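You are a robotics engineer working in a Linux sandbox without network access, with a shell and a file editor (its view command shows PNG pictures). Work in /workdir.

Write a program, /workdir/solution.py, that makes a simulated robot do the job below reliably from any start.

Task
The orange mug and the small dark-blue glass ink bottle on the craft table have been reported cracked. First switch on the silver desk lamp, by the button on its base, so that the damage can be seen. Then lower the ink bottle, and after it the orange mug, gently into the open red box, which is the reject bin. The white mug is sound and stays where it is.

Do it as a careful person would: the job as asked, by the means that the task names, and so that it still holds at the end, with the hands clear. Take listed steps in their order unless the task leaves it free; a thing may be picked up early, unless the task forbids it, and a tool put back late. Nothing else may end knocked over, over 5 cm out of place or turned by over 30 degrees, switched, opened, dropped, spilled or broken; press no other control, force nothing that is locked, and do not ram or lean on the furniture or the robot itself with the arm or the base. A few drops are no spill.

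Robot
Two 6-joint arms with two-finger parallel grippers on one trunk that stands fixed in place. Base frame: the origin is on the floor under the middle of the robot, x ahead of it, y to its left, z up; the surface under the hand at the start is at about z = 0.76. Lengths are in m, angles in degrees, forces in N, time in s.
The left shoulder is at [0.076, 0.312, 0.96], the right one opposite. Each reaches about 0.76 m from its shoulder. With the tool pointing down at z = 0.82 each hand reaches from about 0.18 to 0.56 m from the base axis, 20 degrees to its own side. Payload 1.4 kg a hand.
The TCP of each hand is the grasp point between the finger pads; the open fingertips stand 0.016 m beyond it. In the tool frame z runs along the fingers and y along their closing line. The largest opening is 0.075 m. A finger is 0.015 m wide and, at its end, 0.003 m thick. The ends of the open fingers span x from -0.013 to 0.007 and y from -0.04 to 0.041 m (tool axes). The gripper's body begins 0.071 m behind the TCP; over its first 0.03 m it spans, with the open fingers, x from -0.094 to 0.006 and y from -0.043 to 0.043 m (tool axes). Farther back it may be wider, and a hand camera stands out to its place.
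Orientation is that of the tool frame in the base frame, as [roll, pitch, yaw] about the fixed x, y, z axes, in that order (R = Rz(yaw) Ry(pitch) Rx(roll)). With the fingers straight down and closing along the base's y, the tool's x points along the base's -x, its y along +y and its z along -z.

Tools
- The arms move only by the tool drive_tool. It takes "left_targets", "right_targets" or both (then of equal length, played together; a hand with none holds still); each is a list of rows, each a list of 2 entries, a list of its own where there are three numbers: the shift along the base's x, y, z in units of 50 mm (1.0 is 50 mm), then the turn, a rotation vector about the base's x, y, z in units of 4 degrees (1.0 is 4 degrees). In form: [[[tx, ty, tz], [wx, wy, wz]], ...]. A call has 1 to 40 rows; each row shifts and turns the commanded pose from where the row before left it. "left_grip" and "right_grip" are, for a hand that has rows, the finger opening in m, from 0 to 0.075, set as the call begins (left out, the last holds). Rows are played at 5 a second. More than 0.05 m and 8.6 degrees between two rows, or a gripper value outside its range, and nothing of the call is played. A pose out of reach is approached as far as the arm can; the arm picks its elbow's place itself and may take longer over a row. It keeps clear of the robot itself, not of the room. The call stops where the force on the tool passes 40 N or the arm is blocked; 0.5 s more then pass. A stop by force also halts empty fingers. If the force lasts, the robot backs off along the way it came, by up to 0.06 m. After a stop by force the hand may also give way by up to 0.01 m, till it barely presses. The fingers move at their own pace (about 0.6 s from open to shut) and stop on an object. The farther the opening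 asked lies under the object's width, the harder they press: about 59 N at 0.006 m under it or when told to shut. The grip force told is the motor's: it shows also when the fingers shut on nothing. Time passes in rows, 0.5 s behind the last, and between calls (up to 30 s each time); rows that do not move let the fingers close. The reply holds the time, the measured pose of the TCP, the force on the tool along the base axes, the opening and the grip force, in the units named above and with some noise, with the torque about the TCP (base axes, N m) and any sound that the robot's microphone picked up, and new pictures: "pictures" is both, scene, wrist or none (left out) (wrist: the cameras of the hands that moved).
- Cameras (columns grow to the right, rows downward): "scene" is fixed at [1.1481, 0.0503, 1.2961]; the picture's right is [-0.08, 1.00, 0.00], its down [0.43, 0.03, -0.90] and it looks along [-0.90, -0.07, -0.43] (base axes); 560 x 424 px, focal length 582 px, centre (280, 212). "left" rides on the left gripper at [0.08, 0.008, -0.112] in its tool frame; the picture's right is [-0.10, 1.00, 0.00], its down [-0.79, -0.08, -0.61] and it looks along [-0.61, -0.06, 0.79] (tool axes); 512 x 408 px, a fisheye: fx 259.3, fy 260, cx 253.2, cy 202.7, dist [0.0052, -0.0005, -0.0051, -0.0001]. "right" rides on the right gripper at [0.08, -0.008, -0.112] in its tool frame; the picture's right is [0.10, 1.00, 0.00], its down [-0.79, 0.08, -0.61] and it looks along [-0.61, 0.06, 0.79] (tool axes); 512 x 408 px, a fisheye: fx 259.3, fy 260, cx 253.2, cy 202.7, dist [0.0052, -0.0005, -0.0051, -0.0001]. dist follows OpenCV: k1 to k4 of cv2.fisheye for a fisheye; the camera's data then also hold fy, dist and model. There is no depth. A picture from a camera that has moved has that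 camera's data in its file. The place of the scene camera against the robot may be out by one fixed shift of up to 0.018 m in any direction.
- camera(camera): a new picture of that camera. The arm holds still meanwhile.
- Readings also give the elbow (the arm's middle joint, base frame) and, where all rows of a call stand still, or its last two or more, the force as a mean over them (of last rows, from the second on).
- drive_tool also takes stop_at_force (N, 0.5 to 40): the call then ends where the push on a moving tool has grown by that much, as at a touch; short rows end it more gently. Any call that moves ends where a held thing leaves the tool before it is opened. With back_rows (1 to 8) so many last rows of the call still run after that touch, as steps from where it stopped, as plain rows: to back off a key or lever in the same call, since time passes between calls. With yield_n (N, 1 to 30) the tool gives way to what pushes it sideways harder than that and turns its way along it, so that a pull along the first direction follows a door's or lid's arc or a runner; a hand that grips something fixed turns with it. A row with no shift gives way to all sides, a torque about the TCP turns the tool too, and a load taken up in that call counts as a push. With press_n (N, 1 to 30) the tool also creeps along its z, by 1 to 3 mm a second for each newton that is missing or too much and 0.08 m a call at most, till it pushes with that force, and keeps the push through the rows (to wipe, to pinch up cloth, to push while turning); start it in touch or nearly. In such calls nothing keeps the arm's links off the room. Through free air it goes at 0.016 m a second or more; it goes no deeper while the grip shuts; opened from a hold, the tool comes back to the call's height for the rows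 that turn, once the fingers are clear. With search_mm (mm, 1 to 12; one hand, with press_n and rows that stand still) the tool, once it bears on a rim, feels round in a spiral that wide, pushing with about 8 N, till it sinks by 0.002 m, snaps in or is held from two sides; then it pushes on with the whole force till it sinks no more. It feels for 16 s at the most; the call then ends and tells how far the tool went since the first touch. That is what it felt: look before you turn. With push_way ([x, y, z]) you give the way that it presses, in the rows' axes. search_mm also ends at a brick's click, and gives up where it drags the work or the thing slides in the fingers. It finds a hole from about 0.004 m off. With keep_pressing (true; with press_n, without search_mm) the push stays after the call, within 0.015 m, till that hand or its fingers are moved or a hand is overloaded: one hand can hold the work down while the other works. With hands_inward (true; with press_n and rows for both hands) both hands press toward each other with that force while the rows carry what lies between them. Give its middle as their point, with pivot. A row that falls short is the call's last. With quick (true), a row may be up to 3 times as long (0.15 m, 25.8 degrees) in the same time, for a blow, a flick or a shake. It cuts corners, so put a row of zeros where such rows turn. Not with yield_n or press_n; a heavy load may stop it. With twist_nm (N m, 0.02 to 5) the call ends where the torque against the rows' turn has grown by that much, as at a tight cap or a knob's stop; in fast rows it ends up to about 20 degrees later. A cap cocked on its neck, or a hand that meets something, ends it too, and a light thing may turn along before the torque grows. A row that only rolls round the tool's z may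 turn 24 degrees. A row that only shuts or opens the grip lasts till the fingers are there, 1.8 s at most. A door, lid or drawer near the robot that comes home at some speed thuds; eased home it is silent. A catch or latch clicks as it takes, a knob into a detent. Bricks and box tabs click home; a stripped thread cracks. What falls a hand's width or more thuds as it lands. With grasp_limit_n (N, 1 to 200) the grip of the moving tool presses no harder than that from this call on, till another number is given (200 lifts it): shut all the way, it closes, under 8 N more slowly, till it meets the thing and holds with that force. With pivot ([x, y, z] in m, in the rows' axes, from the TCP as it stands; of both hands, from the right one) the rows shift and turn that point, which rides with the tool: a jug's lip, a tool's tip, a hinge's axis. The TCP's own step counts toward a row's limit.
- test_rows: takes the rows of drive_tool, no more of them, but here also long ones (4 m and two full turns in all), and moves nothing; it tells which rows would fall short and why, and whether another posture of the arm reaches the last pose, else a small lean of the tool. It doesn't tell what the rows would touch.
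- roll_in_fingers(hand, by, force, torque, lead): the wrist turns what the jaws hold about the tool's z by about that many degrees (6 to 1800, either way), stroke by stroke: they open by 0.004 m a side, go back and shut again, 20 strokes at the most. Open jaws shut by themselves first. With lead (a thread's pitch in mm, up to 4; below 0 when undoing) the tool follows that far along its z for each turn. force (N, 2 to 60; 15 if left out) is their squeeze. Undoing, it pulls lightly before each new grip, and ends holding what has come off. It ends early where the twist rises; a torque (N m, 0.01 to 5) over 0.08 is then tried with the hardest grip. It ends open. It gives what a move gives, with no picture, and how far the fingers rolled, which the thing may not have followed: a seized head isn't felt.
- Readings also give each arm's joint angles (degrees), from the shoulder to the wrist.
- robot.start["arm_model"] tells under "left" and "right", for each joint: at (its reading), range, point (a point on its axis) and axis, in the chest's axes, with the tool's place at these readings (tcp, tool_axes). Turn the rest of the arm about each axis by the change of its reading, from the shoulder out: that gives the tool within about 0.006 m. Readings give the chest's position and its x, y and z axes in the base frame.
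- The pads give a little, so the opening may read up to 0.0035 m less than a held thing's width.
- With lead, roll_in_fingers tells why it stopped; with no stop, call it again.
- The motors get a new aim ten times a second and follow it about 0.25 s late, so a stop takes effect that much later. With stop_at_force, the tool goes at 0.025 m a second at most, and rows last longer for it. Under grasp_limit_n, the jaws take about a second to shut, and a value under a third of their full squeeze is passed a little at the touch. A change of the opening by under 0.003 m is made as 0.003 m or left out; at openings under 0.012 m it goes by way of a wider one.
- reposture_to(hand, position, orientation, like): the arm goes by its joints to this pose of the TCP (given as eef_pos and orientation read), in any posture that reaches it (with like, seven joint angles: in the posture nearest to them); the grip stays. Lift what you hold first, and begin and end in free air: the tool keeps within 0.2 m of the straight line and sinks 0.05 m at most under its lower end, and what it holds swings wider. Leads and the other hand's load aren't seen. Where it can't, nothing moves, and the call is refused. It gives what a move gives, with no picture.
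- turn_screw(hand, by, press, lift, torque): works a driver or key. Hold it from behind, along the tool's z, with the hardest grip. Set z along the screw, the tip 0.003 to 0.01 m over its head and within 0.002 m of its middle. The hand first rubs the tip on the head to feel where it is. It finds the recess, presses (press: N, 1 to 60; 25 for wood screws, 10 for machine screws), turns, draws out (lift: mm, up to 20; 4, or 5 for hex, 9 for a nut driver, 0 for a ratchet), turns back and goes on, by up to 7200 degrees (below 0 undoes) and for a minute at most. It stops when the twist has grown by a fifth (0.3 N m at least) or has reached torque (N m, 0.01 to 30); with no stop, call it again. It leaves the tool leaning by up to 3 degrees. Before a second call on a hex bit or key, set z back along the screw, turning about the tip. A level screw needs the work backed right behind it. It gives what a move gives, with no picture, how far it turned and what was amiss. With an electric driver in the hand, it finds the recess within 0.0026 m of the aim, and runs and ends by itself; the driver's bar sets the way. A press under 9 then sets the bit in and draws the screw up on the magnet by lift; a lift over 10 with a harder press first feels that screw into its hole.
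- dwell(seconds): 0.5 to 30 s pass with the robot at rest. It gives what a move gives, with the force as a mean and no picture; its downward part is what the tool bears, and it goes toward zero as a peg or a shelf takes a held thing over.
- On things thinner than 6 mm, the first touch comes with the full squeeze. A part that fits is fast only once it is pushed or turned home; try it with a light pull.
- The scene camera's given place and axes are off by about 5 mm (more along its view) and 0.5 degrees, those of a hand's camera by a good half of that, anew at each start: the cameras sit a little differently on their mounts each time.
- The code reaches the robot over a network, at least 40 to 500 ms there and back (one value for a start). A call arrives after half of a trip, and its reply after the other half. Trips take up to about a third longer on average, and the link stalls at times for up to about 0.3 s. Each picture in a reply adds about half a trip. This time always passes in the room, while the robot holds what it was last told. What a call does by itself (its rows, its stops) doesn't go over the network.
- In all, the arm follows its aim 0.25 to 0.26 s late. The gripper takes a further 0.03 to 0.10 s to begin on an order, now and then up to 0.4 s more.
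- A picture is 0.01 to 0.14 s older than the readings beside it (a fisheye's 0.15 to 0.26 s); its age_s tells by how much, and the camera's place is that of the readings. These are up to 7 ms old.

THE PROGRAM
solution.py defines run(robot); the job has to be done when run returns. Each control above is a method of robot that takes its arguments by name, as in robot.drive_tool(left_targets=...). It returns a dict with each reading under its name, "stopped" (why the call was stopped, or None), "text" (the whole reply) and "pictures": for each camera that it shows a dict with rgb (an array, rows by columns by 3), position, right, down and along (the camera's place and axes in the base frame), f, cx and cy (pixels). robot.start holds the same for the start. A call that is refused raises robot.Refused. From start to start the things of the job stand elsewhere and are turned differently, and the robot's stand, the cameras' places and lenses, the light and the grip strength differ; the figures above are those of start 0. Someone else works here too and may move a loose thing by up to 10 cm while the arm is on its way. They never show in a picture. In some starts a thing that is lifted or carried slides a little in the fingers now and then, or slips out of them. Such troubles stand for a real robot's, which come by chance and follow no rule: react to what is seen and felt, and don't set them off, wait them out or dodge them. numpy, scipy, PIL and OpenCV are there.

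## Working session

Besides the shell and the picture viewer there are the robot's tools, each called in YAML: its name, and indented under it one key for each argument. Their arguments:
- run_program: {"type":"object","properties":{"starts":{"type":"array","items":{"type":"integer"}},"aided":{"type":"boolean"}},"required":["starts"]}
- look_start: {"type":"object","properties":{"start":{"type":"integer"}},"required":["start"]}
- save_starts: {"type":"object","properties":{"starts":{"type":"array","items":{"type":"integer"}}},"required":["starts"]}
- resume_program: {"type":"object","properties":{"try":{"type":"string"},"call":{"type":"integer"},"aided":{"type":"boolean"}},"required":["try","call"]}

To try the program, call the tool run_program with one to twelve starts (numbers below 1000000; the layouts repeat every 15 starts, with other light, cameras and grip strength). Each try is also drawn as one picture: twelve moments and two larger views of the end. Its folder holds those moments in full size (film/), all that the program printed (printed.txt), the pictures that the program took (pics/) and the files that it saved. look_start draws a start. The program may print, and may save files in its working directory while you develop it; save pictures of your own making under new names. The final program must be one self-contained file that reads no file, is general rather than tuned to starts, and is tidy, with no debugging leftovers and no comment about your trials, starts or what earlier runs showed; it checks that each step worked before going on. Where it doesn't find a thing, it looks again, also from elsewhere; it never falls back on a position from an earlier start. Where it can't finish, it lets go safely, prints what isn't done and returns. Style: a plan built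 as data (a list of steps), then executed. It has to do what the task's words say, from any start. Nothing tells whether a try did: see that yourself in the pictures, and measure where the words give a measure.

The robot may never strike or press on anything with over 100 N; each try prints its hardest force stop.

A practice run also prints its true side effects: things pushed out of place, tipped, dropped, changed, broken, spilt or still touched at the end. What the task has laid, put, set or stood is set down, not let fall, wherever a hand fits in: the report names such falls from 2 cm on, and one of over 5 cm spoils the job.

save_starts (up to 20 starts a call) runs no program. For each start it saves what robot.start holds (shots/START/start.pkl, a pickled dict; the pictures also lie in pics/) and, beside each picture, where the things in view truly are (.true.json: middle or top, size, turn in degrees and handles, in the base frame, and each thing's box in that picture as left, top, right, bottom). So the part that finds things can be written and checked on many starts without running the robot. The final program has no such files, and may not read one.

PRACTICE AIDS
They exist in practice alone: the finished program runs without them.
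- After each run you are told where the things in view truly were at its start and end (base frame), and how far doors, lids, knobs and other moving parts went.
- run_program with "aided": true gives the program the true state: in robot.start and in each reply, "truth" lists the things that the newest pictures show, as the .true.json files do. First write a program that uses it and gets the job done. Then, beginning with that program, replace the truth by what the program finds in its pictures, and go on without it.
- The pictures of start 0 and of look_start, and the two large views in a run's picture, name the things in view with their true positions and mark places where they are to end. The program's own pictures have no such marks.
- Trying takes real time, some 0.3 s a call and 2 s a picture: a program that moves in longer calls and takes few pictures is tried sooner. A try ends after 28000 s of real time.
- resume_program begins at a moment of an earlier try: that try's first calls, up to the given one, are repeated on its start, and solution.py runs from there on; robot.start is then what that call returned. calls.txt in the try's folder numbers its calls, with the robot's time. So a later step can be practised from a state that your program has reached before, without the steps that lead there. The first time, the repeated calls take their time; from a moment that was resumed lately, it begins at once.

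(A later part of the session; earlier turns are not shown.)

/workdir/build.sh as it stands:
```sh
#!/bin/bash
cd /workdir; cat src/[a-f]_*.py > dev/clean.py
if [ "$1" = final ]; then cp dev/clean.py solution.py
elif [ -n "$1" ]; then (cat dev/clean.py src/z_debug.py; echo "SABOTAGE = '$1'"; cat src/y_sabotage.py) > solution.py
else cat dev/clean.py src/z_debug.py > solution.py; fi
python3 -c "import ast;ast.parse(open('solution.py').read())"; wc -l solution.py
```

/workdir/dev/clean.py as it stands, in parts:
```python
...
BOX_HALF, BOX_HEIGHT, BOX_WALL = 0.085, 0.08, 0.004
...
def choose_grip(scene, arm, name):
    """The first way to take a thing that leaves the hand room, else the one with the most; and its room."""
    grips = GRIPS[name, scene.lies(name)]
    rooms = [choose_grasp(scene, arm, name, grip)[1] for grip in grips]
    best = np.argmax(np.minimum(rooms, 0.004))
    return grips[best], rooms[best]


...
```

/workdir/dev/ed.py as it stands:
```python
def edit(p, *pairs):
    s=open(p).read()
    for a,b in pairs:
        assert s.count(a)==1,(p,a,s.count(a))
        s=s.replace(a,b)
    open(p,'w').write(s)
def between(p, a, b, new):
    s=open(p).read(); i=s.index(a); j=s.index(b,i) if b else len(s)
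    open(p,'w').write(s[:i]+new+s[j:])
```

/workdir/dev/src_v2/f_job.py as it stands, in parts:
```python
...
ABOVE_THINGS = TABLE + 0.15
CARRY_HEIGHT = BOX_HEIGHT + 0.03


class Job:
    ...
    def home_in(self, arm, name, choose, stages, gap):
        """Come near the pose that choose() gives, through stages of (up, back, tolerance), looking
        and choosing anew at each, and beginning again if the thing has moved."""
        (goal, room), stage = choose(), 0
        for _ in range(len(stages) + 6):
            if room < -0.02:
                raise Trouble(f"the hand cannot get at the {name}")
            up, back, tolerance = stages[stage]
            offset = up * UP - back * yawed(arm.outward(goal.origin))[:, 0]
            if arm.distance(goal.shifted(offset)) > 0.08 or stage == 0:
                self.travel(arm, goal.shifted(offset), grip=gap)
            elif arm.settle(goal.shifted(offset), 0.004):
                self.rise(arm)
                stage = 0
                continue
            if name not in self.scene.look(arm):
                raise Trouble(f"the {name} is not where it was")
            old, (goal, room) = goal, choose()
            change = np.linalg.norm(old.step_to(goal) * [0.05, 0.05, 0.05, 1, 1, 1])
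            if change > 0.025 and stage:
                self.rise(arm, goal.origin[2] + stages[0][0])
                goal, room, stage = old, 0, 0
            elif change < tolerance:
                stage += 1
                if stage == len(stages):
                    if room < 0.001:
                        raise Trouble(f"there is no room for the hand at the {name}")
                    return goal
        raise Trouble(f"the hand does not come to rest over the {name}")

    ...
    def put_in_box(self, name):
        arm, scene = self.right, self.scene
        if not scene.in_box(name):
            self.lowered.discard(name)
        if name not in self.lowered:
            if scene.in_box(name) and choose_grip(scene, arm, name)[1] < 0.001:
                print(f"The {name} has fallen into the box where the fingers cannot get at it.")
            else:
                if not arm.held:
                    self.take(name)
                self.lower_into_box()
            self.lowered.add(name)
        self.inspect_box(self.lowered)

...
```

```bash
cd /workdir; ls -d runs/01[578]* runs/020*; for r in runs/01[578]* runs/020*; do echo == $r; grep -m3 -h "Trouble\|SABOT" $r/log.txt; grep -m1 -h "grip<_g<take" $r/log.txt | cut -c1-150; done; for r in 014_start203 014_start208 016_start300 019_start311; do echo == $r; grep -B6 -A0 "slipped" runs/$r/log.txt | cut -c1-260; done
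```

```text
runs/015_start208
runs/017_start303
runs/018_start303
runs/020_start312
== runs/015_start208
== runs/017_start303
== runs/018_start303
== runs/020_start312
== 014_start203
      plan [0.374 0.055 0.793] heading 82 lean 10 room 19 0.0s
#31 t=56.5 r move<descend<take at [0.374 0.056 0.822] off [-1.3 -0.6 -1. ] gap 0.075 F [0.6, -0.3, 1.6] q3 66 sag [ 0.   0.3 -0.1]  
#32 t=58.6 r move<descend<take at [0.373 0.054 0.793] off [-1.3 -1.3  0.3] gap 0.075 F [-1.1, -0.6, 0.7] q3 69 sag [ 0.2 -0.   0.1]  
#33   LOOK r err [-2.1  0.8 -1.3] [ 5. -8. -2.] bottle[376.  60.  -2.] box[ 388. -114.   28.] mug[495.  82.   4.] 0.2s
#34 t=62.6 r grip<_g<take at [0.372 0.055 0.79 ]  gap 0.0508 F [-2.3, -2.3, 1.0] q3 69 sag [ 0.2 -0.1  0.1]  
#35 t=66.0 r move<rise<take at [0.371 0.053 0.884] off [ -1.5  -1.8 -16.5] gap 0.027 F [-6.8, -8.0, -3.7] q3 54 sag [ 0.2 -0.1  0.1]  stopped in row 11 (right hand): the held thing left the tool; the commanded
Trouble (lower the ink bottle into the red box): the bottle slipped out of the fingers
== 014_start208
      plan [0.368 0.011 0.793] heading -4 lean 10 room 12 0.0s
#28 t=41.6 r move<descend<take at [0.37  0.011 0.824] off [ 0.2 -0.6  0.6] gap 0.075 F [-0.2, -0.6, 1.2] q3 85 sag [ 0.  -0.1  0.1]  
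#29 t=43.6 r move<descend<take at [0.369 0.01  0.795] off [ 0.3 -0.4  1.5] gap 0.075 F [-0.2, 0.5, 2.4] q3 87 sag [ 0.  -0.   0.1]  
#30   LOOK r err [-3.7  0.7  0.3] [10. -9. -4.] bottle[374.  10.  -5.] box[ 416. -164.  -18.] 0.1s
#31 t=47.4 r grip<_g<take at [0.368 0.009 0.792]  gap 0.0513 F [0.1, -0.1, 2.6] q3 88 sag [ 0.   0.1 -0.1]  
#32 t=50.5 r move<rise<take at [0.369 0.007 0.87 ] off [  1.   -1.3 -31.4] gap 0.026 F [-3.2, -2.7, -1.6] q3 78 sag [ 0.   0.1 -0.1]  stopped in row 9 (right hand): the held thing left the tool; the commanded 
Trouble (lower the ink bottle into the red box): the bottle slipped out of the fingers
--
      plan [0.367 0.007 0.792] heading 6 lean 18 room 10 0.0s
#41 t=66.8 r move<descend<take at [0.365 0.008 0.82 ] off [-1.6 -0.1 -1.2] gap 0.0747 F [-0.1, 0.5, 1.7] q3 95 sag [ 0.1 -0.1  0.2]  
#42 t=68.7 r move<descend<take at [0.368 0.007 0.792] off [ 1.1 -0.7  0.1] gap 0.0747 F [-0.2, 0.3, 0.9] q3 97 sag [ 0.1 -0.2  0.2]  
#43   LOOK r err [-3.6  0.4  0.9] [ 9. -7. -5.] bottle[374.   8.  -5.] box[ 418. -163.  -18.] 0.2s
#44 t=72.1 r grip<_g<take at [0.367 0.006 0.79 ]  gap 0.0513 F [-2.6, -1.8, 0.7] q3 98 sag [ 0.1 -0.1  0.2]  
#45 t=76.2 r move<rise<take at [0.368 0.006 0.892] off [ 0.2  0.6 -8. ] gap 0.0159 F [-1.0, 0.0, 1.2] q3 86 sag [ 0.1 -0.1  0.2]  stopped in row 11 (right hand): the held thing left the tool; the commanded heard: thud, thud, thud, thud
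Trouble (lower the ink bottle into the red box): the bottle slipped out of the fingers
== 016_start300
#35 t=59.5 r move<_drop<_lift at [0.393 0.023 0.882] off [-13.5 -14.6 -12.5] gap 0.0515 sq 16.5 F [-0.9, -1.7, -1.6] q3 34 sag [-0.8 -0.7 -0.1] foot 88.2 
#36 t=67.9 r move<_drop<_lift at [0.393 0.024 0.802] off [-13.8 -13.3  -7.5] gap 0.051 sq 17.0 F [-4.0, -3.3, 0.0] q3 53 sag [-0.  -0.7 -0.1] foot 9.1 
#37 t=70.2 r _drop<_lift<take at [0.392 0.025 0.802] off [-14.1 -13.  -91.9] gap 0.066 sq 0.1 F [-0.1, -0.7, -1.0] q3 53 sag [ 0.7 -0.7 -0.1]  
#38 t=75.6 r move<_drop<_lift at [0.377 0.01  0.854] off [-15.7 -14.6 -18.6] gap 0.066 sq 0.0 F [-0.3, -0.7, -2.1] q3 114 sag [ 0.7 -0.7 -0.1]  
#40 t=82.5 r report_slip<drive<_d at [0.377 0.01  0.856]  gap 0.0 sq 0.1 F [-0.4, -0.6, -1.5] q3 114 sag [ 1.5 -1.4  0.7]  
#40 t=82.5 r _drop<_lift<take at [0.377 0.01  0.856] off [-29.  -27.4 -38.3] gap 0.0 sq 0.1 F [-0.4, -0.6, -1.5] q3 114 sag [ 0.3 -0.1  0. ]  ?
Trouble (lower the ink bottle into the red box): the bottle slipped out of the fingers
--
#54 t=110.4 r move<descend<_descend at [0.391 0.016 0.821] off [-2.1 -0.8 -1.4] gap 0.075 sq 0.0 F [0.1, 0.8, 1.0] q3 68 sag [ 0.7 -0.7  0.6]  
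#55 t=112.2 r move<descend<_descend at [0.392 0.018 0.791] off [-0.2 -0.1 -2. ] gap 0.075 sq 0.1 F [-0.6, -0.1, 1.4] q3 70 sag [ 0.8 -0.9  0.7]  
#56   LOOK r err [ 1.9 -0.9  0.3] [ 3.  2. -2.] bottle(7,-4,0) box(6,-4,-0) mug(4,-4,-1) 0.4s
#57 t=116.2 r grip<_g<take at [0.393 0.014 0.789]  gap 0.0502 sq 18.1 F [-3.0, -3.5, 0.9] q3 71 sag [ 0.6 -0.8  0.6]  
#59 t=120.2 r report_slip<drive<_d at [0.392 0.011 0.86 ]  gap 0.0143 sq 0.0 F [-1.5, -1.0, 0.0] q3 63 sag [ 0.6 -0.8  0.6]  
#59 t=120.2 r move<rise<lift at [0.392 0.011 0.86 ] off [ -1.3  -3.4 -38.9] gap 0.0143 sq 0.0 F [-1.5, -1.0, 0.0] q3 63 sag [ 0.6 -0.8  0.6]  ?
Trouble (lower the ink bottle into the red box): the bottle slipped out of the fingers
== 019_start311
#37 t=62.6 r move<descend<_descend at [ 0.388 -0.093  0.821] off [-0.9 -1.1 -0.8] 0.2deg gap 0.0751 sq 0.0 F [0.7, -0.1, 1.6] q3 108 sag [ 0.1  0.1 -0.1]  
#38 t=64.4 r move<descend<_descend at [ 0.386 -0.091  0.791] off [-1.  -0.6 -1.1] 0.2deg gap 0.0751 sq 0.1 F [0.1, -1.2, 1.9] q3 110 sag [ 0.2 -0.1 -0. ]  
#39   LOOK r err [-2.  -2.8 -2.1] [ 5. -2.  1.] bottle(4,-3,0) box(4,-4,-1) 0.4s
#40 t=68.5 r grip<_g<take at [ 0.385 -0.093  0.788]  gap 0.0517 sq 15.9 F [-0.6, -1.5, -0.4] q3 110 sag [ 0.2 -0.2  0. ]  
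#42 t=73.8 r report_slip<drive<_d at [ 0.386 -0.093  0.896]  gap 0.0014 sq 0.0 F [-1.5, -0.4, -1.1] q3 98 sag [ 0.2 -0.2  0. ]  
#42 t=73.8 r move<rise<lift at [ 0.386 -0.093  0.896] off [ 0.5  0.  -2.6] 0.3deg gap 0.0014 sq 0.0 F [-1.5, -0.4, -1.1] q3 98 sag [ 0.2 -0.2  0. ]  ?
Trouble (lower the ink bottle into the red box): the bottle slipped out of the fingersgrep: runs/015_start208/log.txt: No such file or directory
grep: runs/015_start208/log.txt: No such file or directory
grep: runs/017_start303/log.txt: No such file or directory
grep: runs/017_start303/log.txt: No such file or directory
grep: runs/018_start303/log.txt: No such file or directory
grep: runs/018_start303/log.txt: No such file or directory
grep: runs/020_start312/log.txt: No such file or directory
grep: runs/020_start312/log.txt: No such file or directory
```

```bash
cd /workdir; for r in runs/01[578]* runs/020*; do echo == $r; ls $r; head -c 1200 $r/printed.txt; tail -3 $r/calls.txt | cut -c1-250; done; for r in runs/01[1-4]*; do echo -n "$(basename $r):$(grep -h "grip<_g<take" $r/log.txt 2>/dev/null | grep -o "gap [0-9.]*" | head -1 | cut -c5-) "; done; grep -h grasp_limit runs/011*/calls.txt runs/012_start1/calls.txt | cut -c1-200 | head -4
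```

```text
== runs/015_start208
calls.txt
film
film.png
pics
printed.txt
solution.py
start 47.4 [0.3583, 0.0175, 0.7961] 0.0513 20.1 [0.3, -0.5, 2.0] [([0.37, 0.008, 0.794], 0)]  []
0 48.2 [0.3559, 0.0148, 0.7972] 0.0513 19.9 [0.1, -1.0, -3.5] [([0.367, 0.005, 0.794], 1)]  []
1 49.2 [0.3519, 0.0103, 0.8005] 0.0513 20.2 [1.0, 0.2, -3.8] [([0.363, 0.001, 0.797], 2)]  []
2 50.2 [0.3528, 0.0119, 0.8134] 0.051 16.6 [1.9, 1.2, -3.2] [([0.365, 0.002, 0.81], 2)]  []
3 51.1 [0.353, 0.0117, 0.8238] 0.0515 0.3 [-0.4, 2.0, -3.9] [([0.356, 0.003, 0.798], 15)]  []
4 52.0 [0.3535, 0.0112, 0.8341] 0.0484 18.3 [-1.0, -0.5, -4.2] [([0.36, 0.001, 0.806], 14)]  []
5 53.0 [0.3541, 0.0121, 0.8447] 0.0484 18.1 [0.3, -0.2, -3.3] [([0.36, 0.002, 0.817], 14)]  []
6 53.9 [0.3536, 0.0116, 0.8562] 0.0484 18.7 [1.5, 0.2, -3.0] [([0.36, 0.002, 0.828], 14)]  []
7 54.9 [0.3543, 0.012, 0.8676] 0.0484 18.4 [0.2, -0.7, -5.1] [([0.36, 0.002, 0.839], 14)]  []
8 55.8 [0.3541, 0.0125, 0.8779] 0.0484 18.7 [-2.3, -2.4, -4.0] [([0.36, 0.003, 0.85], 14)]  []
9 56.7 [0.3554, 0.0136, 0.8901] 0.0449 0.1 [0.9, -0.4, -2.7] [([0.377, 0.029, 0.802], 41)]  []
10 58.0 [0.3559, 0.0133, 0.8951] 0.0215 0.2 [0.4, 0.0, 0.8] [([0.395, 0.063, 0.79], 81)] stopped in row 1 (right hand): the held thing left the tool; []
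clock:43 59.4 s drive_tool
44 60.7 s drive_tool
45 62.0 s drive_tool
== runs/017_start303
calls.txt
film
film.png
printed.txt
solution.py
start None 56.3 [0.3589, 0.0564, 0.8976] [175.2, 10.7, -132.4] [48.3, 46.4, 0.0, 57.6, 65.3, 85.3, 0.6]
   TEXT: right joints allow a turn about the tool's z of: [120.0, -120.0]
tilt None 57.9 [0.3734, 0.0728, 0.9103] [174.4, 8.6, -132.4] [48.0, 60.6, 0.0, 28.5, 82.3, 84.4, 0.4]
   TEXT: right hand out of reach, approached as far as the arm can: row 4 (row 4: joint 4 at its end (1 is at the shoulder); short by 0.001 m and 3.0 degrees) | right joints allow a turn about the tool's z of: [120.0, -120.0]
still None 59.4 [0.3749, 0.0735, 0.9085] [174.3, 8.9, -132.5] [47.9, 61.0, 0.0, 28.2, 82.0, 84.4, 0.4]
   TEXT: right joints allow a turn about the tool's z of: [120.0, -120.0]
tilt more None 60.2 [0.3727, 0.0711, 0.9043] [174.3, 7.7, -132.5] [47.9, 61.3, 0.0, 28.6, 82.3, 84.4, 0.4]
   TEXT: right hand out of reach, approached as far as the arm can: row 1 (row 1: joint 4 at its end (1 is at the shoulder); short by 0.001 m and 3.0 degrees) | right joints allow a turn about the tool's z of: [120.0, -120.0]
still None 61.7 [0.3728, 0.0711, 0.9043] [174.3, 7.7, -132.5] [47.9, 61.3, 0.0, 28.6, 82.3, 84.4, 0.4]
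   TEXT: right joints allow a turn about the tool's z of: [120.0, -120.0]
back No39 60.2 s drive_tool
40 61.7 s drive_tool
41 66.9 s drive_tool
== runs/018_start303
calls.txt
film
film.png
printed.txt
solution.py
start None 62.2 [0.3638, 0.0631, 0.9002] [172.0, 5.0, -131.6] [47.4, 60.4, 0.0, 31.5, 83.2, 81.9, -1.0]
   TEXT: right joints allow a turn about the tool's z of: [120.0, -120.0] | the right forearm leant on something, up to 8 N
still None 63.7 [0.3638, 0.0631, 0.9002] [172.0, 5.0, -131.6] [47.4, 60.5, 0.0, 31.5, 83.2, 81.9, -1.0]
   TEXT: right joints allow a turn about the tool's z of: [120.0, -120.0]
36 55.8 s drive_tool
37 62.2 s drive_tool
38 63.7 s drive_tool
== runs/020_start312
calls.txt
film
film.png
pics
printed.txt
solution.py
[0.4323, 0.0825, 0.8256] [180.0, 20.6, -137.7] [45.9, 56.9, 0.0, 55.5, 47.0, 91.3, 3.4] [0.2279, -0.1271, 1.104] [0.2559, 0.403, 0.9816] [-0.007, 0.264, 1.2059]
26 36.7 s drive_tool
27 36.8 s camera
28 36.9 s camera
011_start0: 011_start1: 011_start2: 011_start4: 012_start10: 012_start11: 012_start12: 012_start13: 012_start14: 012_start18: 012_start20: 012_start23: 012_start5: 012_start6: 012_start7: 012_start9: 013_start101:0.0514 013_start102:0.0499 013_start103:0.0513 013_start104:0.0505 013_start105:0.0515 013_start106:0.0512 013_start107:0.0499 013_start108:0.0508 013_start109:0.0513 013_start110:0.0515 013_start111:0.0514 013_start9:0.0514 014_start200:0.0514 014_start201:0.0515 014_start202:0.0515 014_start203:0.0508 014_start204:0.0512 014_start205:0.0513 014_start206:0.0515 014_start207:0.0514 014_start208:0.0513 014_start209:0.0506 014_start210:0.0514 014_start211:0.0512 grep: runs/012_start1/calls.txt: No such file or directory
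```

```bash
cd /workdir/dev; python3 - <<'E'
from ed import *
edit('/workdir/src/f_job.py',
("CARRY_HEIGHT = BOX_HEIGHT + 0.03\n","CARRY_HEIGHT = BOX_HEIGHT + 0.03\nLEAST_ROOM = -0.003  # the hand may brush past a light thing where there is no other way\n"),
("if room < 0.001:","if room < LEAST_ROOM:"),
("choose_grip(scene, arm, name)[1] < 0.001:","choose_grip(scene, arm, name)[1] < LEAST_ROOM:"))
E
cd ..; ./build.sh "moved x"
```

```text
1511 solution.py
```

run_program:
  starts: [203,208,300,311,323,324,325,326]
  aided: true

```text
start 203: the program ran to its end; ended at 214 s after 108 calls; force stops 0; side effects: none; picture: runs/023_start203/film.png
truly, at the start (base frame, m): desk lamp switch middle [0.403, 0.227, 0.782], slid to -0.0 (shut 0.0, open 0.002); blue ink bottle middle [0.37, 0.06, 0.794], turned -90.0 degrees; open gift box middle [0.382, -0.113, 0.8], turned -153.0 degrees; gift mug middle [0.509, 0.08, 0.805], turned 0.0 degrees; transfer mug middle [0.449, -0.34, 0.805], turned 0.0 degrees; roll of washi tape middle [0.6, -0.28, 0.767], turned -90.0 degrees; desk lamp middle [0.45, 0.299, 0.988], turned -180.0 degrees; lid middle [0.37, 0.06, 0.823], turned -90.0 degrees; roll of washi tape middle [0.6, -0.18, 0.767], turned -90.0 degrees; roll of washi tape middle [0.63, -0.23, 0.767], turned -90.0 degrees; memo pad middle [0.64, -0.4, 0.764], turned -91.0 degrees; marker pen middle [0.59, -0.04, 0.769], turned -82.0 degrees; memo pad middle [0.65, -0.51, 0.764], turned -94.0 degrees; pencil middle [0.635, -0.04, 0.764], turned -95.0 degrees; glue stick middle [0.61, 0.08, 0.808], turned -90.0 degrees; wooden gift tag middle [0.78, -0.37, 0.762], turned -90.0 degrees
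truly, at the end (base frame, m): desk lamp switch middle [0.403, 0.227, 0.782], slid to -0.0 (shut 0.0, open 0.002); blue ink bottle middle [0.351, -0.145, 0.798], turned -137.0 degrees; open gift box middle [0.382, -0.113, 0.8], turned -153.0 degrees; gift mug middle [0.409, -0.086, 0.809], turned -29.0 degrees; lid middle [0.351, -0.145, 0.827], turned -137.0 degrees; desk lamp middle [0.45, 0.299, 0.988], turned -180.0 degrees; transfer mug middle [0.449, -0.34, 0.805], turned 0.0 degrees; invitation box middle [0.65, 0.42, 0.766], turned -91.0 degrees
truly, parts that move: desk lamp switch slides from 0 (shut) to 2 (open) mm: -0 at the start, -0 to 0.9 on the way, -0 at the end
Trouble (lower the ink bottle into the red box): the bottle is not where it was
Trouble (lower the orange mug into the red box): the mug slipped out of the fingers

start 208: the program ran to its end; ended at 162 s after 94 calls; force stops 0; side effects: none; picture: runs/023_start208/film.png
truly, at the start (base frame, m): desk lamp switch middle [0.403, 0.177, 0.782], slid to -0.0 (shut 0.0, open 0.002); blue ink bottle middle [0.37, 0.01, 0.794], turned -90.0 degrees; open gift box middle [0.411, -0.164, 0.8], turned -109.0 degrees; gift mug middle [0.484, 0.004, 0.805], turned 8.0 degrees; desk lamp middle [0.45, 0.249, 0.988], turned 180.0 degrees; lid middle [0.37, 0.01, 0.823], turned -90.0 degrees; transfer mug middle [0.449, -0.39, 0.805], turned 0.0 degrees; marker pen middle [0.59, -0.09, 0.769], turned -82.0 degrees; roll of washi tape middle [0.6, -0.23, 0.767], turned -90.0 degrees; invitation box middle [0.635, 0.2, 0.766], turned -93.0 degrees; roll of washi tape middle [0.6, -0.33, 0.767], turned -90.0 degrees; glue stick middle [0.61, 0.03, 0.808], turned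 -90.0 degrees; roll of washi tape middle [0.63, -0.28, 0.767], turned -90.0 degrees; pencil middle [0.635, -0.09, 0.764], turned -95.0 degrees
truly, at the end (base frame, m): desk lamp switch middle [0.403, 0.177, 0.782], slid to -0.0 (shut 0.0, open 0.002); blue ink bottle middle [0.367, -0.166, 0.798], turned -99.0 degrees; open gift box middle [0.411, -0.164, 0.8], turned -109.0 degrees; gift mug middle [0.448, -0.165, 0.809], turned -69.0 degrees; lid middle [0.367, -0.166, 0.827], turned -99.0 degrees; desk lamp middle [0.45, 0.249, 0.988], turned 180.0 degrees; transfer mug middle [0.449, -0.39, 0.805], turned 0.0 degrees; invitation box middle [0.65, 0.37, 0.766], turned -91.0 degrees
truly, parts that move: desk lamp switch slides from 0 (shut) to 2 (open) mm: -0 at the start, -0 to 0.7 on the way, -0 at the end
Trouble (lower the ink bottle into the red box): the bottle is not where it was

start 300: the program ran to its end; ended at 180 s after 110 calls; force stops 0; side effects: none; picture: runs/023_start300/film.png
truly, at the start (base frame, m): desk lamp switch middle [0.453, 0.227, 0.782], slid to -0.0 (shut 0.0, open 0.002); blue ink bottle middle [0.42, 0.06, 0.794], turned -90.0 degrees; open gift box middle [0.466, -0.138, 0.8], turned 173.0 degrees; gift mug middle [0.523, 0.052, 0.805], turned -167.0 degrees; lid middle [0.42, 0.06, 0.823], turned -90.0 degrees; desk lamp middle [0.5, 0.299, 0.988], turned 180.0 degrees; transfer mug middle [0.499, -0.34, 0.805], turned 0.0 degrees; glue stick middle [0.66, 0.08, 0.808], turned -90.0 degrees
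truly, at the end (base frame, m): desk lamp switch middle [0.453, 0.227, 0.782], slid to -0.0 (shut 0.0, open 0.002); blue ink bottle middle [0.424, -0.149, 0.798], turned -92.0 degrees; open gift box middle [0.466, -0.138, 0.8], turned 173.0 degrees; gift mug middle [0.484, -0.108, 0.809], turned 165.0 degrees; lid middle [0.424, -0.149, 0.827], turned -92.0 degrees; desk lamp middle [0.5, 0.299, 0.988], turned 180.0 degrees; transfer mug middle [0.499, -0.34, 0.805], turned 0.0 degrees
truly, parts that move: desk lamp switch slides from 0 (shut) to 2 (open) mm: -0 at the start, -0 to 0.9 on the way, -0 at the end
Trouble (lower the ink bottle into the red box): the bottle is not where it was
Trouble (lower the orange mug into the red box): the mug slipped out of the fingers

start 311: the program ran to its end; ended at 165 s after 101 calls; force stops 0; side effects: none; picture: runs/023_start311/film.png
truly, at the start (base frame, m): desk lamp switch middle [0.403, 0.127, 0.782], slid to -0.0 (shut 0.0, open 0.002); blue ink bottle middle [0.37, -0.04, 0.794], turned -90.0 degrees; open gift box middle [0.438, -0.261, 0.8], turned 105.0 degrees; gift mug middle [0.489, -0.059, 0.805], turned -27.0 degrees; desk lamp middle [0.45, 0.199, 0.988], turned 180.0 degrees; lid middle [0.37, -0.04, 0.823], turned -90.0 degrees; transfer mug middle [0.449, -0.44, 0.805], turned 0.0 degrees; invitation box middle [0.635, 0.15, 0.766], turned -93.0 degrees; invitation box middle [0.65, 0.32, 0.766], turned -91.0 degrees; roll of washi tape middle [0.6, -0.28, 0.767], turned -90.0 degrees; marker pen middle [0.59, -0.14, 0.769], turned -82.0 degrees; glue stick middle [0.61, -0.02, 0.808], turned -90.0 degrees; roll of washi tape middle [0.6, -0.38, 0.767], turned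 -90.0 degrees; roll of washi tape middle [0.63, -0.33, 0.767], turned -90.0 degrees; pulp coaster middle [0.62, 0.5, 0.761], turned -90.0 degrees; pencil middle [0.635, -0.14, 0.764], turned -95.0 degrees
truly, at the end (base frame, m): desk lamp switch middle [0.403, 0.127, 0.782], slid to -0.0 (shut 0.0, open 0.002); blue ink bottle middle [0.395, -0.258, 0.798], turned -78.0 degrees; open gift box middle [0.438, -0.261, 0.8], turned 105.0 degrees; gift mug middle [0.476, -0.257, 0.809], turned -75.0 degrees; lid middle [0.395, -0.258, 0.827], turned -78.0 degrees; desk lamp middle [0.45, 0.199, 0.988], turned 180.0 degrees; transfer mug middle [0.449, -0.44, 0.805], turned 0.0 degrees; pulp coaster middle [0.62, 0.5, 0.761], turned -90.0 degrees
truly, parts that move: desk lamp switch slides from 0 (shut) to 2 (open) mm: -0 at the start, -0 to 0.8 on the way, -0 at the end
Trouble (lower the orange mug into the red box): the mug slipped out of the fingers

start 323: the program ran to its end; ended at 179 s after 92 calls; force stops 0; side effects: none; picture: runs/023_start323/film.png
truly, at the start (base frame, m): desk lamp switch middle [0.403, 0.227, 0.782], slid to -0.0 (shut 0.0, open 0.002); blue ink bottle middle [0.37, 0.06, 0.794], turned -90.0 degrees; open gift box middle [0.382, -0.113, 0.8], turned -153.0 degrees; gift mug middle [0.509, 0.08, 0.805], turned 0.0 degrees; transfer mug middle [0.449, -0.34, 0.805], turned 0.0 degrees; roll of washi tape middle [0.6, -0.28, 0.767], turned -90.0 degrees; desk lamp middle [0.45, 0.299, 0.988], turned -180.0 degrees; lid middle [0.37, 0.06, 0.823], turned -90.0 degrees; roll of washi tape middle [0.6, -0.18, 0.767], turned -90.0 degrees; roll of washi tape middle [0.63, -0.23, 0.767], turned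 -90.0 degrees; memo pad middle [0.64, -0.4, 0.764], turned -91.0 degrees; marker pen middle [0.59, -0.04, 0.769], turned -82.0 degrees; memo pad middle [0.65, -0.51, 0.764], turned -94.0 degrees; pencil middle [0.635, -0.04, 0.764], turned -95.0 degrees; glue stick middle [0.61, 0.08, 0.808], turned -90.0 degrees; wooden gift tag middle [0.78, -0.3, 0.762], turned -94.0 degrees
truly, at the end (base frame, m): desk lamp switch middle [0.403, 0.227, 0.782], slid to -0.0 (shut 0.0, open 0.002); blue ink bottle middle [0.355, -0.145, 0.798], turned -139.0 degrees; open gift box middle [0.382, -0.113, 0.8], turned -153.0 degrees; gift mug middle [0.414, -0.088, 0.809], turned -41.0 degrees; desk lamp middle [0.45, 0.299, 0.988], turned -180.0 degrees; lid middle [0.355, -0.145, 0.827], turned -139.0 degrees; transfer mug middle [0.449, -0.34, 0.805], turned 0.0 degrees; invitation box middle [0.65, 0.42, 0.766], turned -91.0 degrees
truly, parts that move: desk lamp switch slides from 0 (shut) to 2 (open) mm: -0 at the start, -0 to 1.1 on the way, -0 at the end
Trouble (lower the ink bottle into the red box): the box is not where it was

start 324: the program ran to its end; ended at 163 s after 96 calls; force stops 0; side effects: none; picture: runs/023_start324/film.png
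truly, at the start (base frame, m): desk lamp switch middle [0.403, 0.177, 0.782], slid to -0.0 (shut 0.0, open 0.002); blue ink bottle middle [0.37, 0.01, 0.794], turned -90.0 degrees; open gift box middle [0.423, -0.184, 0.8], turned -21.0 degrees; gift mug middle [0.509, 0.03, 0.805], turned 0.0 degrees; lid middle [0.37, 0.01, 0.823], turned -90.0 degrees; desk lamp middle [0.45, 0.249, 0.988], turned 180.0 degrees; transfer mug middle [0.449, -0.39, 0.805], turned 0.0 degrees; marker pen middle [0.59, -0.09, 0.769], turned -82.0 degrees; glue stick middle [0.61, 0.03, 0.808], turned -90.0 degrees
truly, at the end (base frame, m): desk lamp switch middle [0.403, 0.177, 0.782], slid to -0.0 (shut 0.0, open 0.002); blue ink bottle middle [0.455, -0.204, 0.798], turned -156.0 degrees; open gift box middle [0.423, -0.184, 0.8], turned -21.0 degrees; gift mug middle [0.412, -0.166, 0.809], turned -74.0 degrees; desk lamp middle [0.45, 0.249, 0.988], turned 180.0 degrees; lid middle [0.455, -0.204, 0.827], turned -156.0 degrees; transfer mug middle [0.449, -0.39, 0.805], turned 0.0 degrees; invitation box middle [0.65, 0.37, 0.766], turned -91.0 degrees; pulp coaster middle [0.62, 0.55, 0.761], turned -90.0 degrees
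truly, parts that move: desk lamp switch slides from 0 (shut) to 2 (open) mm: -0 at the start, -0 to 1.2 on the way, -0 at the end

start 325: the program ran to its end; ended at 164 s after 90 calls; force stops 0; side effects: none; picture: runs/023_start325/film.png
truly, at the start (base frame, m): desk lamp switch middle [0.403, 0.227, 0.782], slid to -0.0 (shut 0.0, open 0.002); blue ink bottle middle [0.37, 0.06, 0.794], turned -90.0 degrees; open gift box middle [0.351, -0.155, 0.8], turned -10.0 degrees; gift mug middle [0.509, 0.08, 0.805], turned 0.0 degrees; lid middle [0.37, 0.06, 0.823], turned -90.0 degrees; desk lamp middle [0.45, 0.299, 0.988], turned -180.0 degrees; transfer mug middle [0.449, -0.34, 0.805], turned 0.0 degrees; glue stick middle [0.61, 0.08, 0.808], turned -90.0 degrees; marker pen middle [0.59, -0.04, 0.769], turned -82.0 degrees; invitation box middle [0.635, 0.25, 0.766], turned -93.0 degrees; roll of washi tape middle [0.6, -0.18, 0.767], turned -90.0 degrees
truly, at the end (base frame, m): desk lamp switch middle [0.403, 0.227, 0.782], slid to -0.0 (shut 0.0, open 0.002); blue ink bottle middle [0.387, -0.172, 0.798], turned -136.0 degrees; open gift box middle [0.351, -0.155, 0.8], turned -10.0 degrees; gift mug middle [0.338, -0.141, 0.809], turned -75.0 degrees; desk lamp middle [0.45, 0.299, 0.988], turned -180.0 degrees; lid middle [0.387, -0.172, 0.827], turned -136.0 degrees; transfer mug middle [0.449, -0.34, 0.805], turned 0.0 degrees; invitation box middle [0.65, 0.42, 0.766], turned -91.0 degrees
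truly, parts that move: desk lamp switch slides from 0 (shut) to 2 (open) mm: -0 at the start, -0 to 2 on the way, -0 at the end

start 326: the program ran to its end; ended at 151 s after 92 calls; force stops 0; side effects: none; picture: runs/023_start326/film.png
truly, at the start (base frame, m): desk lamp switch middle [0.403, 0.127, 0.782], slid to -0.0 (shut 0.0, open 0.002); blue ink bottle middle [0.37, -0.04, 0.794], turned -90.0 degrees; open gift box middle [0.438, -0.261, 0.8], turned 105.0 degrees; gift mug middle [0.489, -0.059, 0.805], turned -27.0 degrees; desk lamp middle [0.45, 0.199, 0.988], turned 180.0 degrees; lid middle [0.37, -0.04, 0.823], turned -90.0 degrees; transfer mug middle [0.449, -0.44, 0.805], turned 0.0 degrees; invitation box middle [0.635, 0.15, 0.766], turned -93.0 degrees; invitation box middle [0.65, 0.32, 0.766], turned -91.0 degrees; roll of washi tape middle [0.6, -0.28, 0.767], turned -90.0 degrees; marker pen middle [0.59, -0.14, 0.769], turned -82.0 degrees; glue stick middle [0.61, -0.02, 0.808], turned -90.0 degrees; roll of washi tape middle [0.6, -0.38, 0.767], turned -90.0 degrees; roll of washi tape middle [0.63, -0.33, 0.767], turned -90.0 degrees; pulp coaster middle [0.62, 0.5, 0.761], turned -90.0 degrees; pencil middle [0.635, -0.14, 0.764], turned -95.0 degrees
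truly, at the end (base frame, m): desk lamp switch middle [0.403, 0.127, 0.782], slid to -0.0 (shut 0.0, open 0.002); blue ink bottle middle [0.405, -0.285, 0.798], turned -77.0 degrees; open gift box middle [0.438, -0.261, 0.8], turned 105.0 degrees; gift mug middle [0.472, -0.239, 0.809], turned -44.0 degrees; lid middle [0.405, -0.285, 0.827], turned -77.0 degrees; desk lamp middle [0.45, 0.199, 0.988], turned 180.0 degrees; transfer mug middle [0.449, -0.44, 0.805], turned 0.0 degrees; pulp coaster middle [0.62, 0.5, 0.761], turned -90.0 degrees
truly, parts that move: desk lamp switch slides from 0 (shut) to 2 (open) mm: -0 at the start, -0 to 0.8 on the way, -0 at the end
```

```bash
cd /workdir; for r in 023_start203 023_start300 023_start311; do echo == $r; grep -B7 -A7 "slipped" runs/$r/log.txt | cut -c1-235; done
```

```text
== 023_start203
      plan [0.51  0.054 0.834] heading 40 lean 28 room 17 0.1s
#65 t=124.8 r move<descend<_descend at [0.509 0.054 0.852] off [-0.8 -1.2 -4.6] 0.5deg gap 0.0389 sq 0.1 F [4.5, 4.4, 0.7] q3 50 sag [ 0.3 -0.1 -0. ]  
#66 t=126.7 r move<descend<_descend at [0.509 0.054 0.832] off [-1.3 -0.2 -2. ] 0.3deg gap 0.0389 sq 0.0 F [4.3, 4.2, 0.9] q3 54 sag [ 0.2 -0.1  0. ]  
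#67   LOOK r err [-1.6  1.3 -1.6] [ 2. -6. -5.] mug(4,-2,0) 0.2s
#68 t=129.8 r grip<_g<take at [0.509 0.052 0.831]  gap 0.0079 sq 50.2 F [4.1, 3.1, -0.9] q3 54 sag [ 0.2 -0.2  0. ]  
#70 t=134.3 r report_slip<drive<_d at [0.511 0.051 0.881]  gap 0.0 sq 38.1 F [-0.4, -0.1, 0.0] q3 43 sag [ 0.2 -0.2  0. ]  
#70 t=134.3 r move<rise<lift at [0.511 0.051 0.881] off [ 2.1 -1.7 -0.1] 0.4deg gap 0.0 sq 38.1 F [-0.4, -0.1, 0.0] q3 43 sag [ 0.2 -0.2  0. ]  ?
Trouble (lower the orange mug into the red box): the mug slipped out of the fingers
#71 t=136.5 r move<rise<look_from at [0.511 0.051 0.912] off [-0.2 -0.1  1.8] 0.3deg gap 0.0 sq 38.5 F [-5.7, -5.0, -1.3] q3 34 sag [ 0.2 -0.2  0. ]  
#72 t=141.1 r move<travel<look_from at [ 0.231 -0.191  1.051] off [ 0.5 -0.6  0.6] 0.3deg gap 0.0748 sq 0.0 F [1.5, 0.9, 1.0] q3 100 sag [ 0.6 -0.6  0.3]  
#73   LOOK r err [-1.1  0.7 -1.4] [ 2. -8.  6.] bottle(7,-3,-0) box(6,-3,1) TRULYMOVED mug [ -3. -22.] 9deg 0.5s
#74 t=144.9 r move<travel<look_from at [ 0.331 -0.078  1.029] off [ 1.5  2.2 -1.3] 0.4deg gap 0.0748 sq 0.1 F [-2.9, -2.8, -2.9] q3 90 sag [ 0.5 -0.5  0.1]  
#75   LOOK r err [-0.9  0.7 -1.5] [ 2. -8.  2.] bottle(7,-4,0) box(6,-3,1) mug(7,-0,-1) 0.4s
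      plan [0.508 0.032 0.835] heading 40 lean 24 room 18 0.1s
      plan [0.508 0.032 0.835] heading 40 lean 24 room 18 0.1s
== 023_start300
#70 t=110.6 r move<descend<_descend at [0.564 0.025 0.855] off [-2.5 -1.7 -2.1] 0.5deg gap 0.0389 sq 0.0 F [-0.2, -1.0, 1.2] q3 48 sag [ 0.5 -0.7  0.4]  
#71 t=112.4 r move<descend<_descend at [0.565 0.028 0.831] off [-1.9  0.3 -2.3] 1.1deg gap 0.0389 sq 0.0 F [-3.3, -2.4, 1.1] q3 48 sag [ 0.6 -1.1  0.5]  
#72   LOOK r err [ 1.3 -1.4  0.9] [ 7. -2.  2.] mug(8,-4,-1) 0.2s
#73 t=115.2 r grip<_g<take at [0.567 0.029 0.828]  gap 0.0088 sq 59.8 F [2.1, 2.0, 1.6] q3 49 sag [ 0.4 -0.7  0.1]  
#74 t=117.4 r move<rise<lift at [0.559 0.024 0.859] off [ -8.3  -4.5 -18.9] 3.0deg gap 0.0055 sq 59.0 F [2.1, 0.8, -2.8] q3 41 sag [ 0.4 -0.7  0.1] foot 29.3 
#76 t=121.3 r report_slip<drive<_d at [0.557 0.021 0.912]  gap 0.0 sq 45.1 F [0.2, 0.3, -0.4] q3 33 sag [ 0.4 -1.9 -0.5]  
#76 t=121.3 r move<rise<lift at [0.557 0.021 0.912] off [6.7 2.8 2.8] 1.5deg gap 0.0 sq 45.1 F [0.2, 0.3, -0.4] q3 33 sag [ 0.4 -0.7  0.1]  ?
Trouble (lower the orange mug into the red box): the mug slipped out of the fingers
#77 t=125.5 r move<travel<look_from at [ 0.231 -0.19   1.051] off [ 1.4 -0.1  1.2] 0.5deg gap 0.0748 sq 0.1 F [1.4, 1.3, 1.4] q3 100 sag [ 0.4 -0.7  0.1]  
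#78   LOOK r err [ 2.1 -1.9  1. ] [0. 3. 5.] bottle(9,-3,0) box(7,-3,1) TRULYMOVED mug [ 16. -26.] -7deg 0.5s
#79 t=128.6 r move<travel<look_from at [ 0.332 -0.078  1.03 ] off [ 2.   2.4 -0.3] 0.2deg gap 0.0748 sq 0.0 F [-1.3, -1.3, -1.4] q3 86 sag [ 0.3 -0.4  0. ]  
#80   LOOK r err [ 1.9 -1.6  0.9] [-1.  4.  5.] bottle(8,-3,0) box(8,-3,1) mug(7,-1,6) 0.6s
      plan [0.577 0.002 0.833] heading 24 lean 36 room 17 0.1s
      plan [0.577 0.002 0.833] heading 24 lean 36 room 17 0.1s
#81 t=132.5 r move<travel<home_in at [ 0.545 -0.016  0.925] off [2.1 1.8 1.8] 0.9deg gap 0.0378 sq 0.1 F [-5.4, -3.8, -0.5] q3 58 sag [ 0.1 -0.2  0. ]  
== 023_start311
      plan [ 0.476 -0.084  0.835] heading 19 lean 20 room 19 0.1s
#65 t=102.2 r move<descend<_descend at [ 0.476 -0.087  0.857] off [-0.5 -2.4 -0.4] 0.4deg gap 0.0377 sq 0.1 F [0.6, 0.8, 2.2] q3 82 sag [-0.1  0.2 -0.1]  
#66 t=104.0 r move<descend<_descend at [ 0.475 -0.084  0.836] off [-0.4  0.2  1. ] 0.2deg gap 0.0377 sq 0.1 F [0.2, 0.2, 1.2] q3 84 sag [-0.   0.1 -0.1]  
#67   LOOK r err [-2.3 -1.4 -2.3] [ 3. -2.  2.] box(1,-5,0) mug(1,-4,-1) 0.2s
#68 t=106.5 r grip<_g<take at [ 0.476 -0.087  0.836]  gap 0.0068 sq 57.0 F [-0.7, 0.1, 2.4] q3 84 sag [ 0.   0.1 -0.1]  
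#70 t=110.2 r report_slip<drive<_d at [ 0.476 -0.089  0.92 ]  gap 0.0 sq 44.5 F [1.1, 0.1, 0.4] q3 71 sag [ 0.   0.1 -0.1]  
#70 t=110.2 r move<rise<lift at [ 0.476 -0.089  0.92 ] off [  0.1  -1.8 -25.8] 0.3deg gap 0.0 sq 44.5 F [1.1, 0.1, 0.4] q3 71 sag [ 0.   0.1 -0.1]  ?
Trouble (lower the orange mug into the red box): the mug slipped out of the fingers
#71 t=113.7 r move<travel<look_from at [ 0.23  -0.19   1.052] off [-0.3  0.4  1.7] 0.4deg gap 0.0748 sq 0.0 F [1.6, 0.3, 1.6] q3 101 sag [ 0.   0.1 -0.1]  
#72   LOOK r err [-2.2 -2.4 -2. ] [2. 1. 7.] bottle(2,-5,0) box(1,-4,0) mug(-1,-4,1) TRULYMOVED mug [-18. -24.] 2deg 0.7s
      plan [ 0.426 -0.064  0.835] heading 49 lean 20 room 23 0.1s
      plan [ 0.426 -0.064  0.835] heading 49 lean 20 room 23 0.1s
#73 t=117.7 r move<travel<home_in at [ 0.395 -0.084  0.925] off [ 2.8  1.1 -0.6] 0.4deg gap 0.0377 sq 0.0 F [-4.5, -2.0, -1.0] q3 94 sag [ 0.2  0.1 -0.2]  
#74   LOOK r err [-2.2 -2.6 -1.6] [-1. -0.  0.] box(1,-4,0) mug(1,-4,1) 0.3s
      plan [ 0.428 -0.064  0.835] heading 49 lean 20 room 23 0.1s
```

```bash
cd /workdir; for r in runs/023*; do echo == $r; grep -A2 "SABOTAGE" $r/log.txt | grep -v "t=.*move" | grep -v plan | cut -c1-160 | tr '\n' ';' | cut -c1-500; echo; done; grep -h "leant" runs/02[23]*/log.txt | cut -c1-250
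```

```text
== runs/023_start203
SABOTAGE belief of lamp off by 0.015 0.059;--;SABOTAGE belief of bottle off by -0.013 -0.093;--;SABOTAGE belief of box off by 0.005 -0.082;--;SABOTAGE belief of mug off by 0.005 -0.082;

== runs/023_start208
SABOTAGE belief of lamp off by 0.013 0.043;--;SABOTAGE belief of bottle off by 0.063 0.020;--;SABOTAGE belief of box off by 0.008 -0.082;--;SABOTAGE belief of mug off by 0.008 -0.082;

== runs/023_start300
SABOTAGE belief of lamp off by 0.073 -0.001;--;SABOTAGE belief of bottle off by -0.065 0.009;--;SABOTAGE belief of box off by 0.038 -0.058;--;SABOTAGE belief of mug off by 0.038 -0.058;

== runs/023_start311
SABOTAGE belief of lamp off by -0.040 -0.041;--;SABOTAGE belief of bottle off by -0.001 -0.071;--;SABOTAGE belief of box off by -0.048 -0.000;--;SABOTAGE belief of mug off by -0.048 -0.000;

== runs/023_start323
SABOTAGE belief of lamp off by 0.030 0.071;--;SABOTAGE belief of bottle off by 0.083 -0.007;--;SABOTAGE belief of box off by -0.081 -0.004;--;SABOTAGE belief of mug off by -0.081 -0.004;

== runs/023_start324
SABOTAGE belief of lamp off by 0.066 -0.070;--;SABOTAGE belief of bottle off by 0.091 -0.038;--;SABOTAGE belief of box off by 0.057 0.026;--;SABOTAGE belief of mug off by 0.057 0.026;

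== runs/023_start325
SABOTAGE belief of lamp off by 0.010 -0.040;--;SABOTAGE belief of bottle off by -0.030 -0.074;--;SABOTAGE belief of box off by -0.056 -0.011;--;SABOTAGE belief of mug off by -0.056 -0.011;

== runs/023_start326
SABOTAGE belief of lamp off by -0.021 0.071;--;SABOTAGE belief of bottle off by -0.031 0.031;--;SABOTAGE belief of box off by 0.044 -0.076;--;SABOTAGE belief of mug off by 0.044 -0.076;
```

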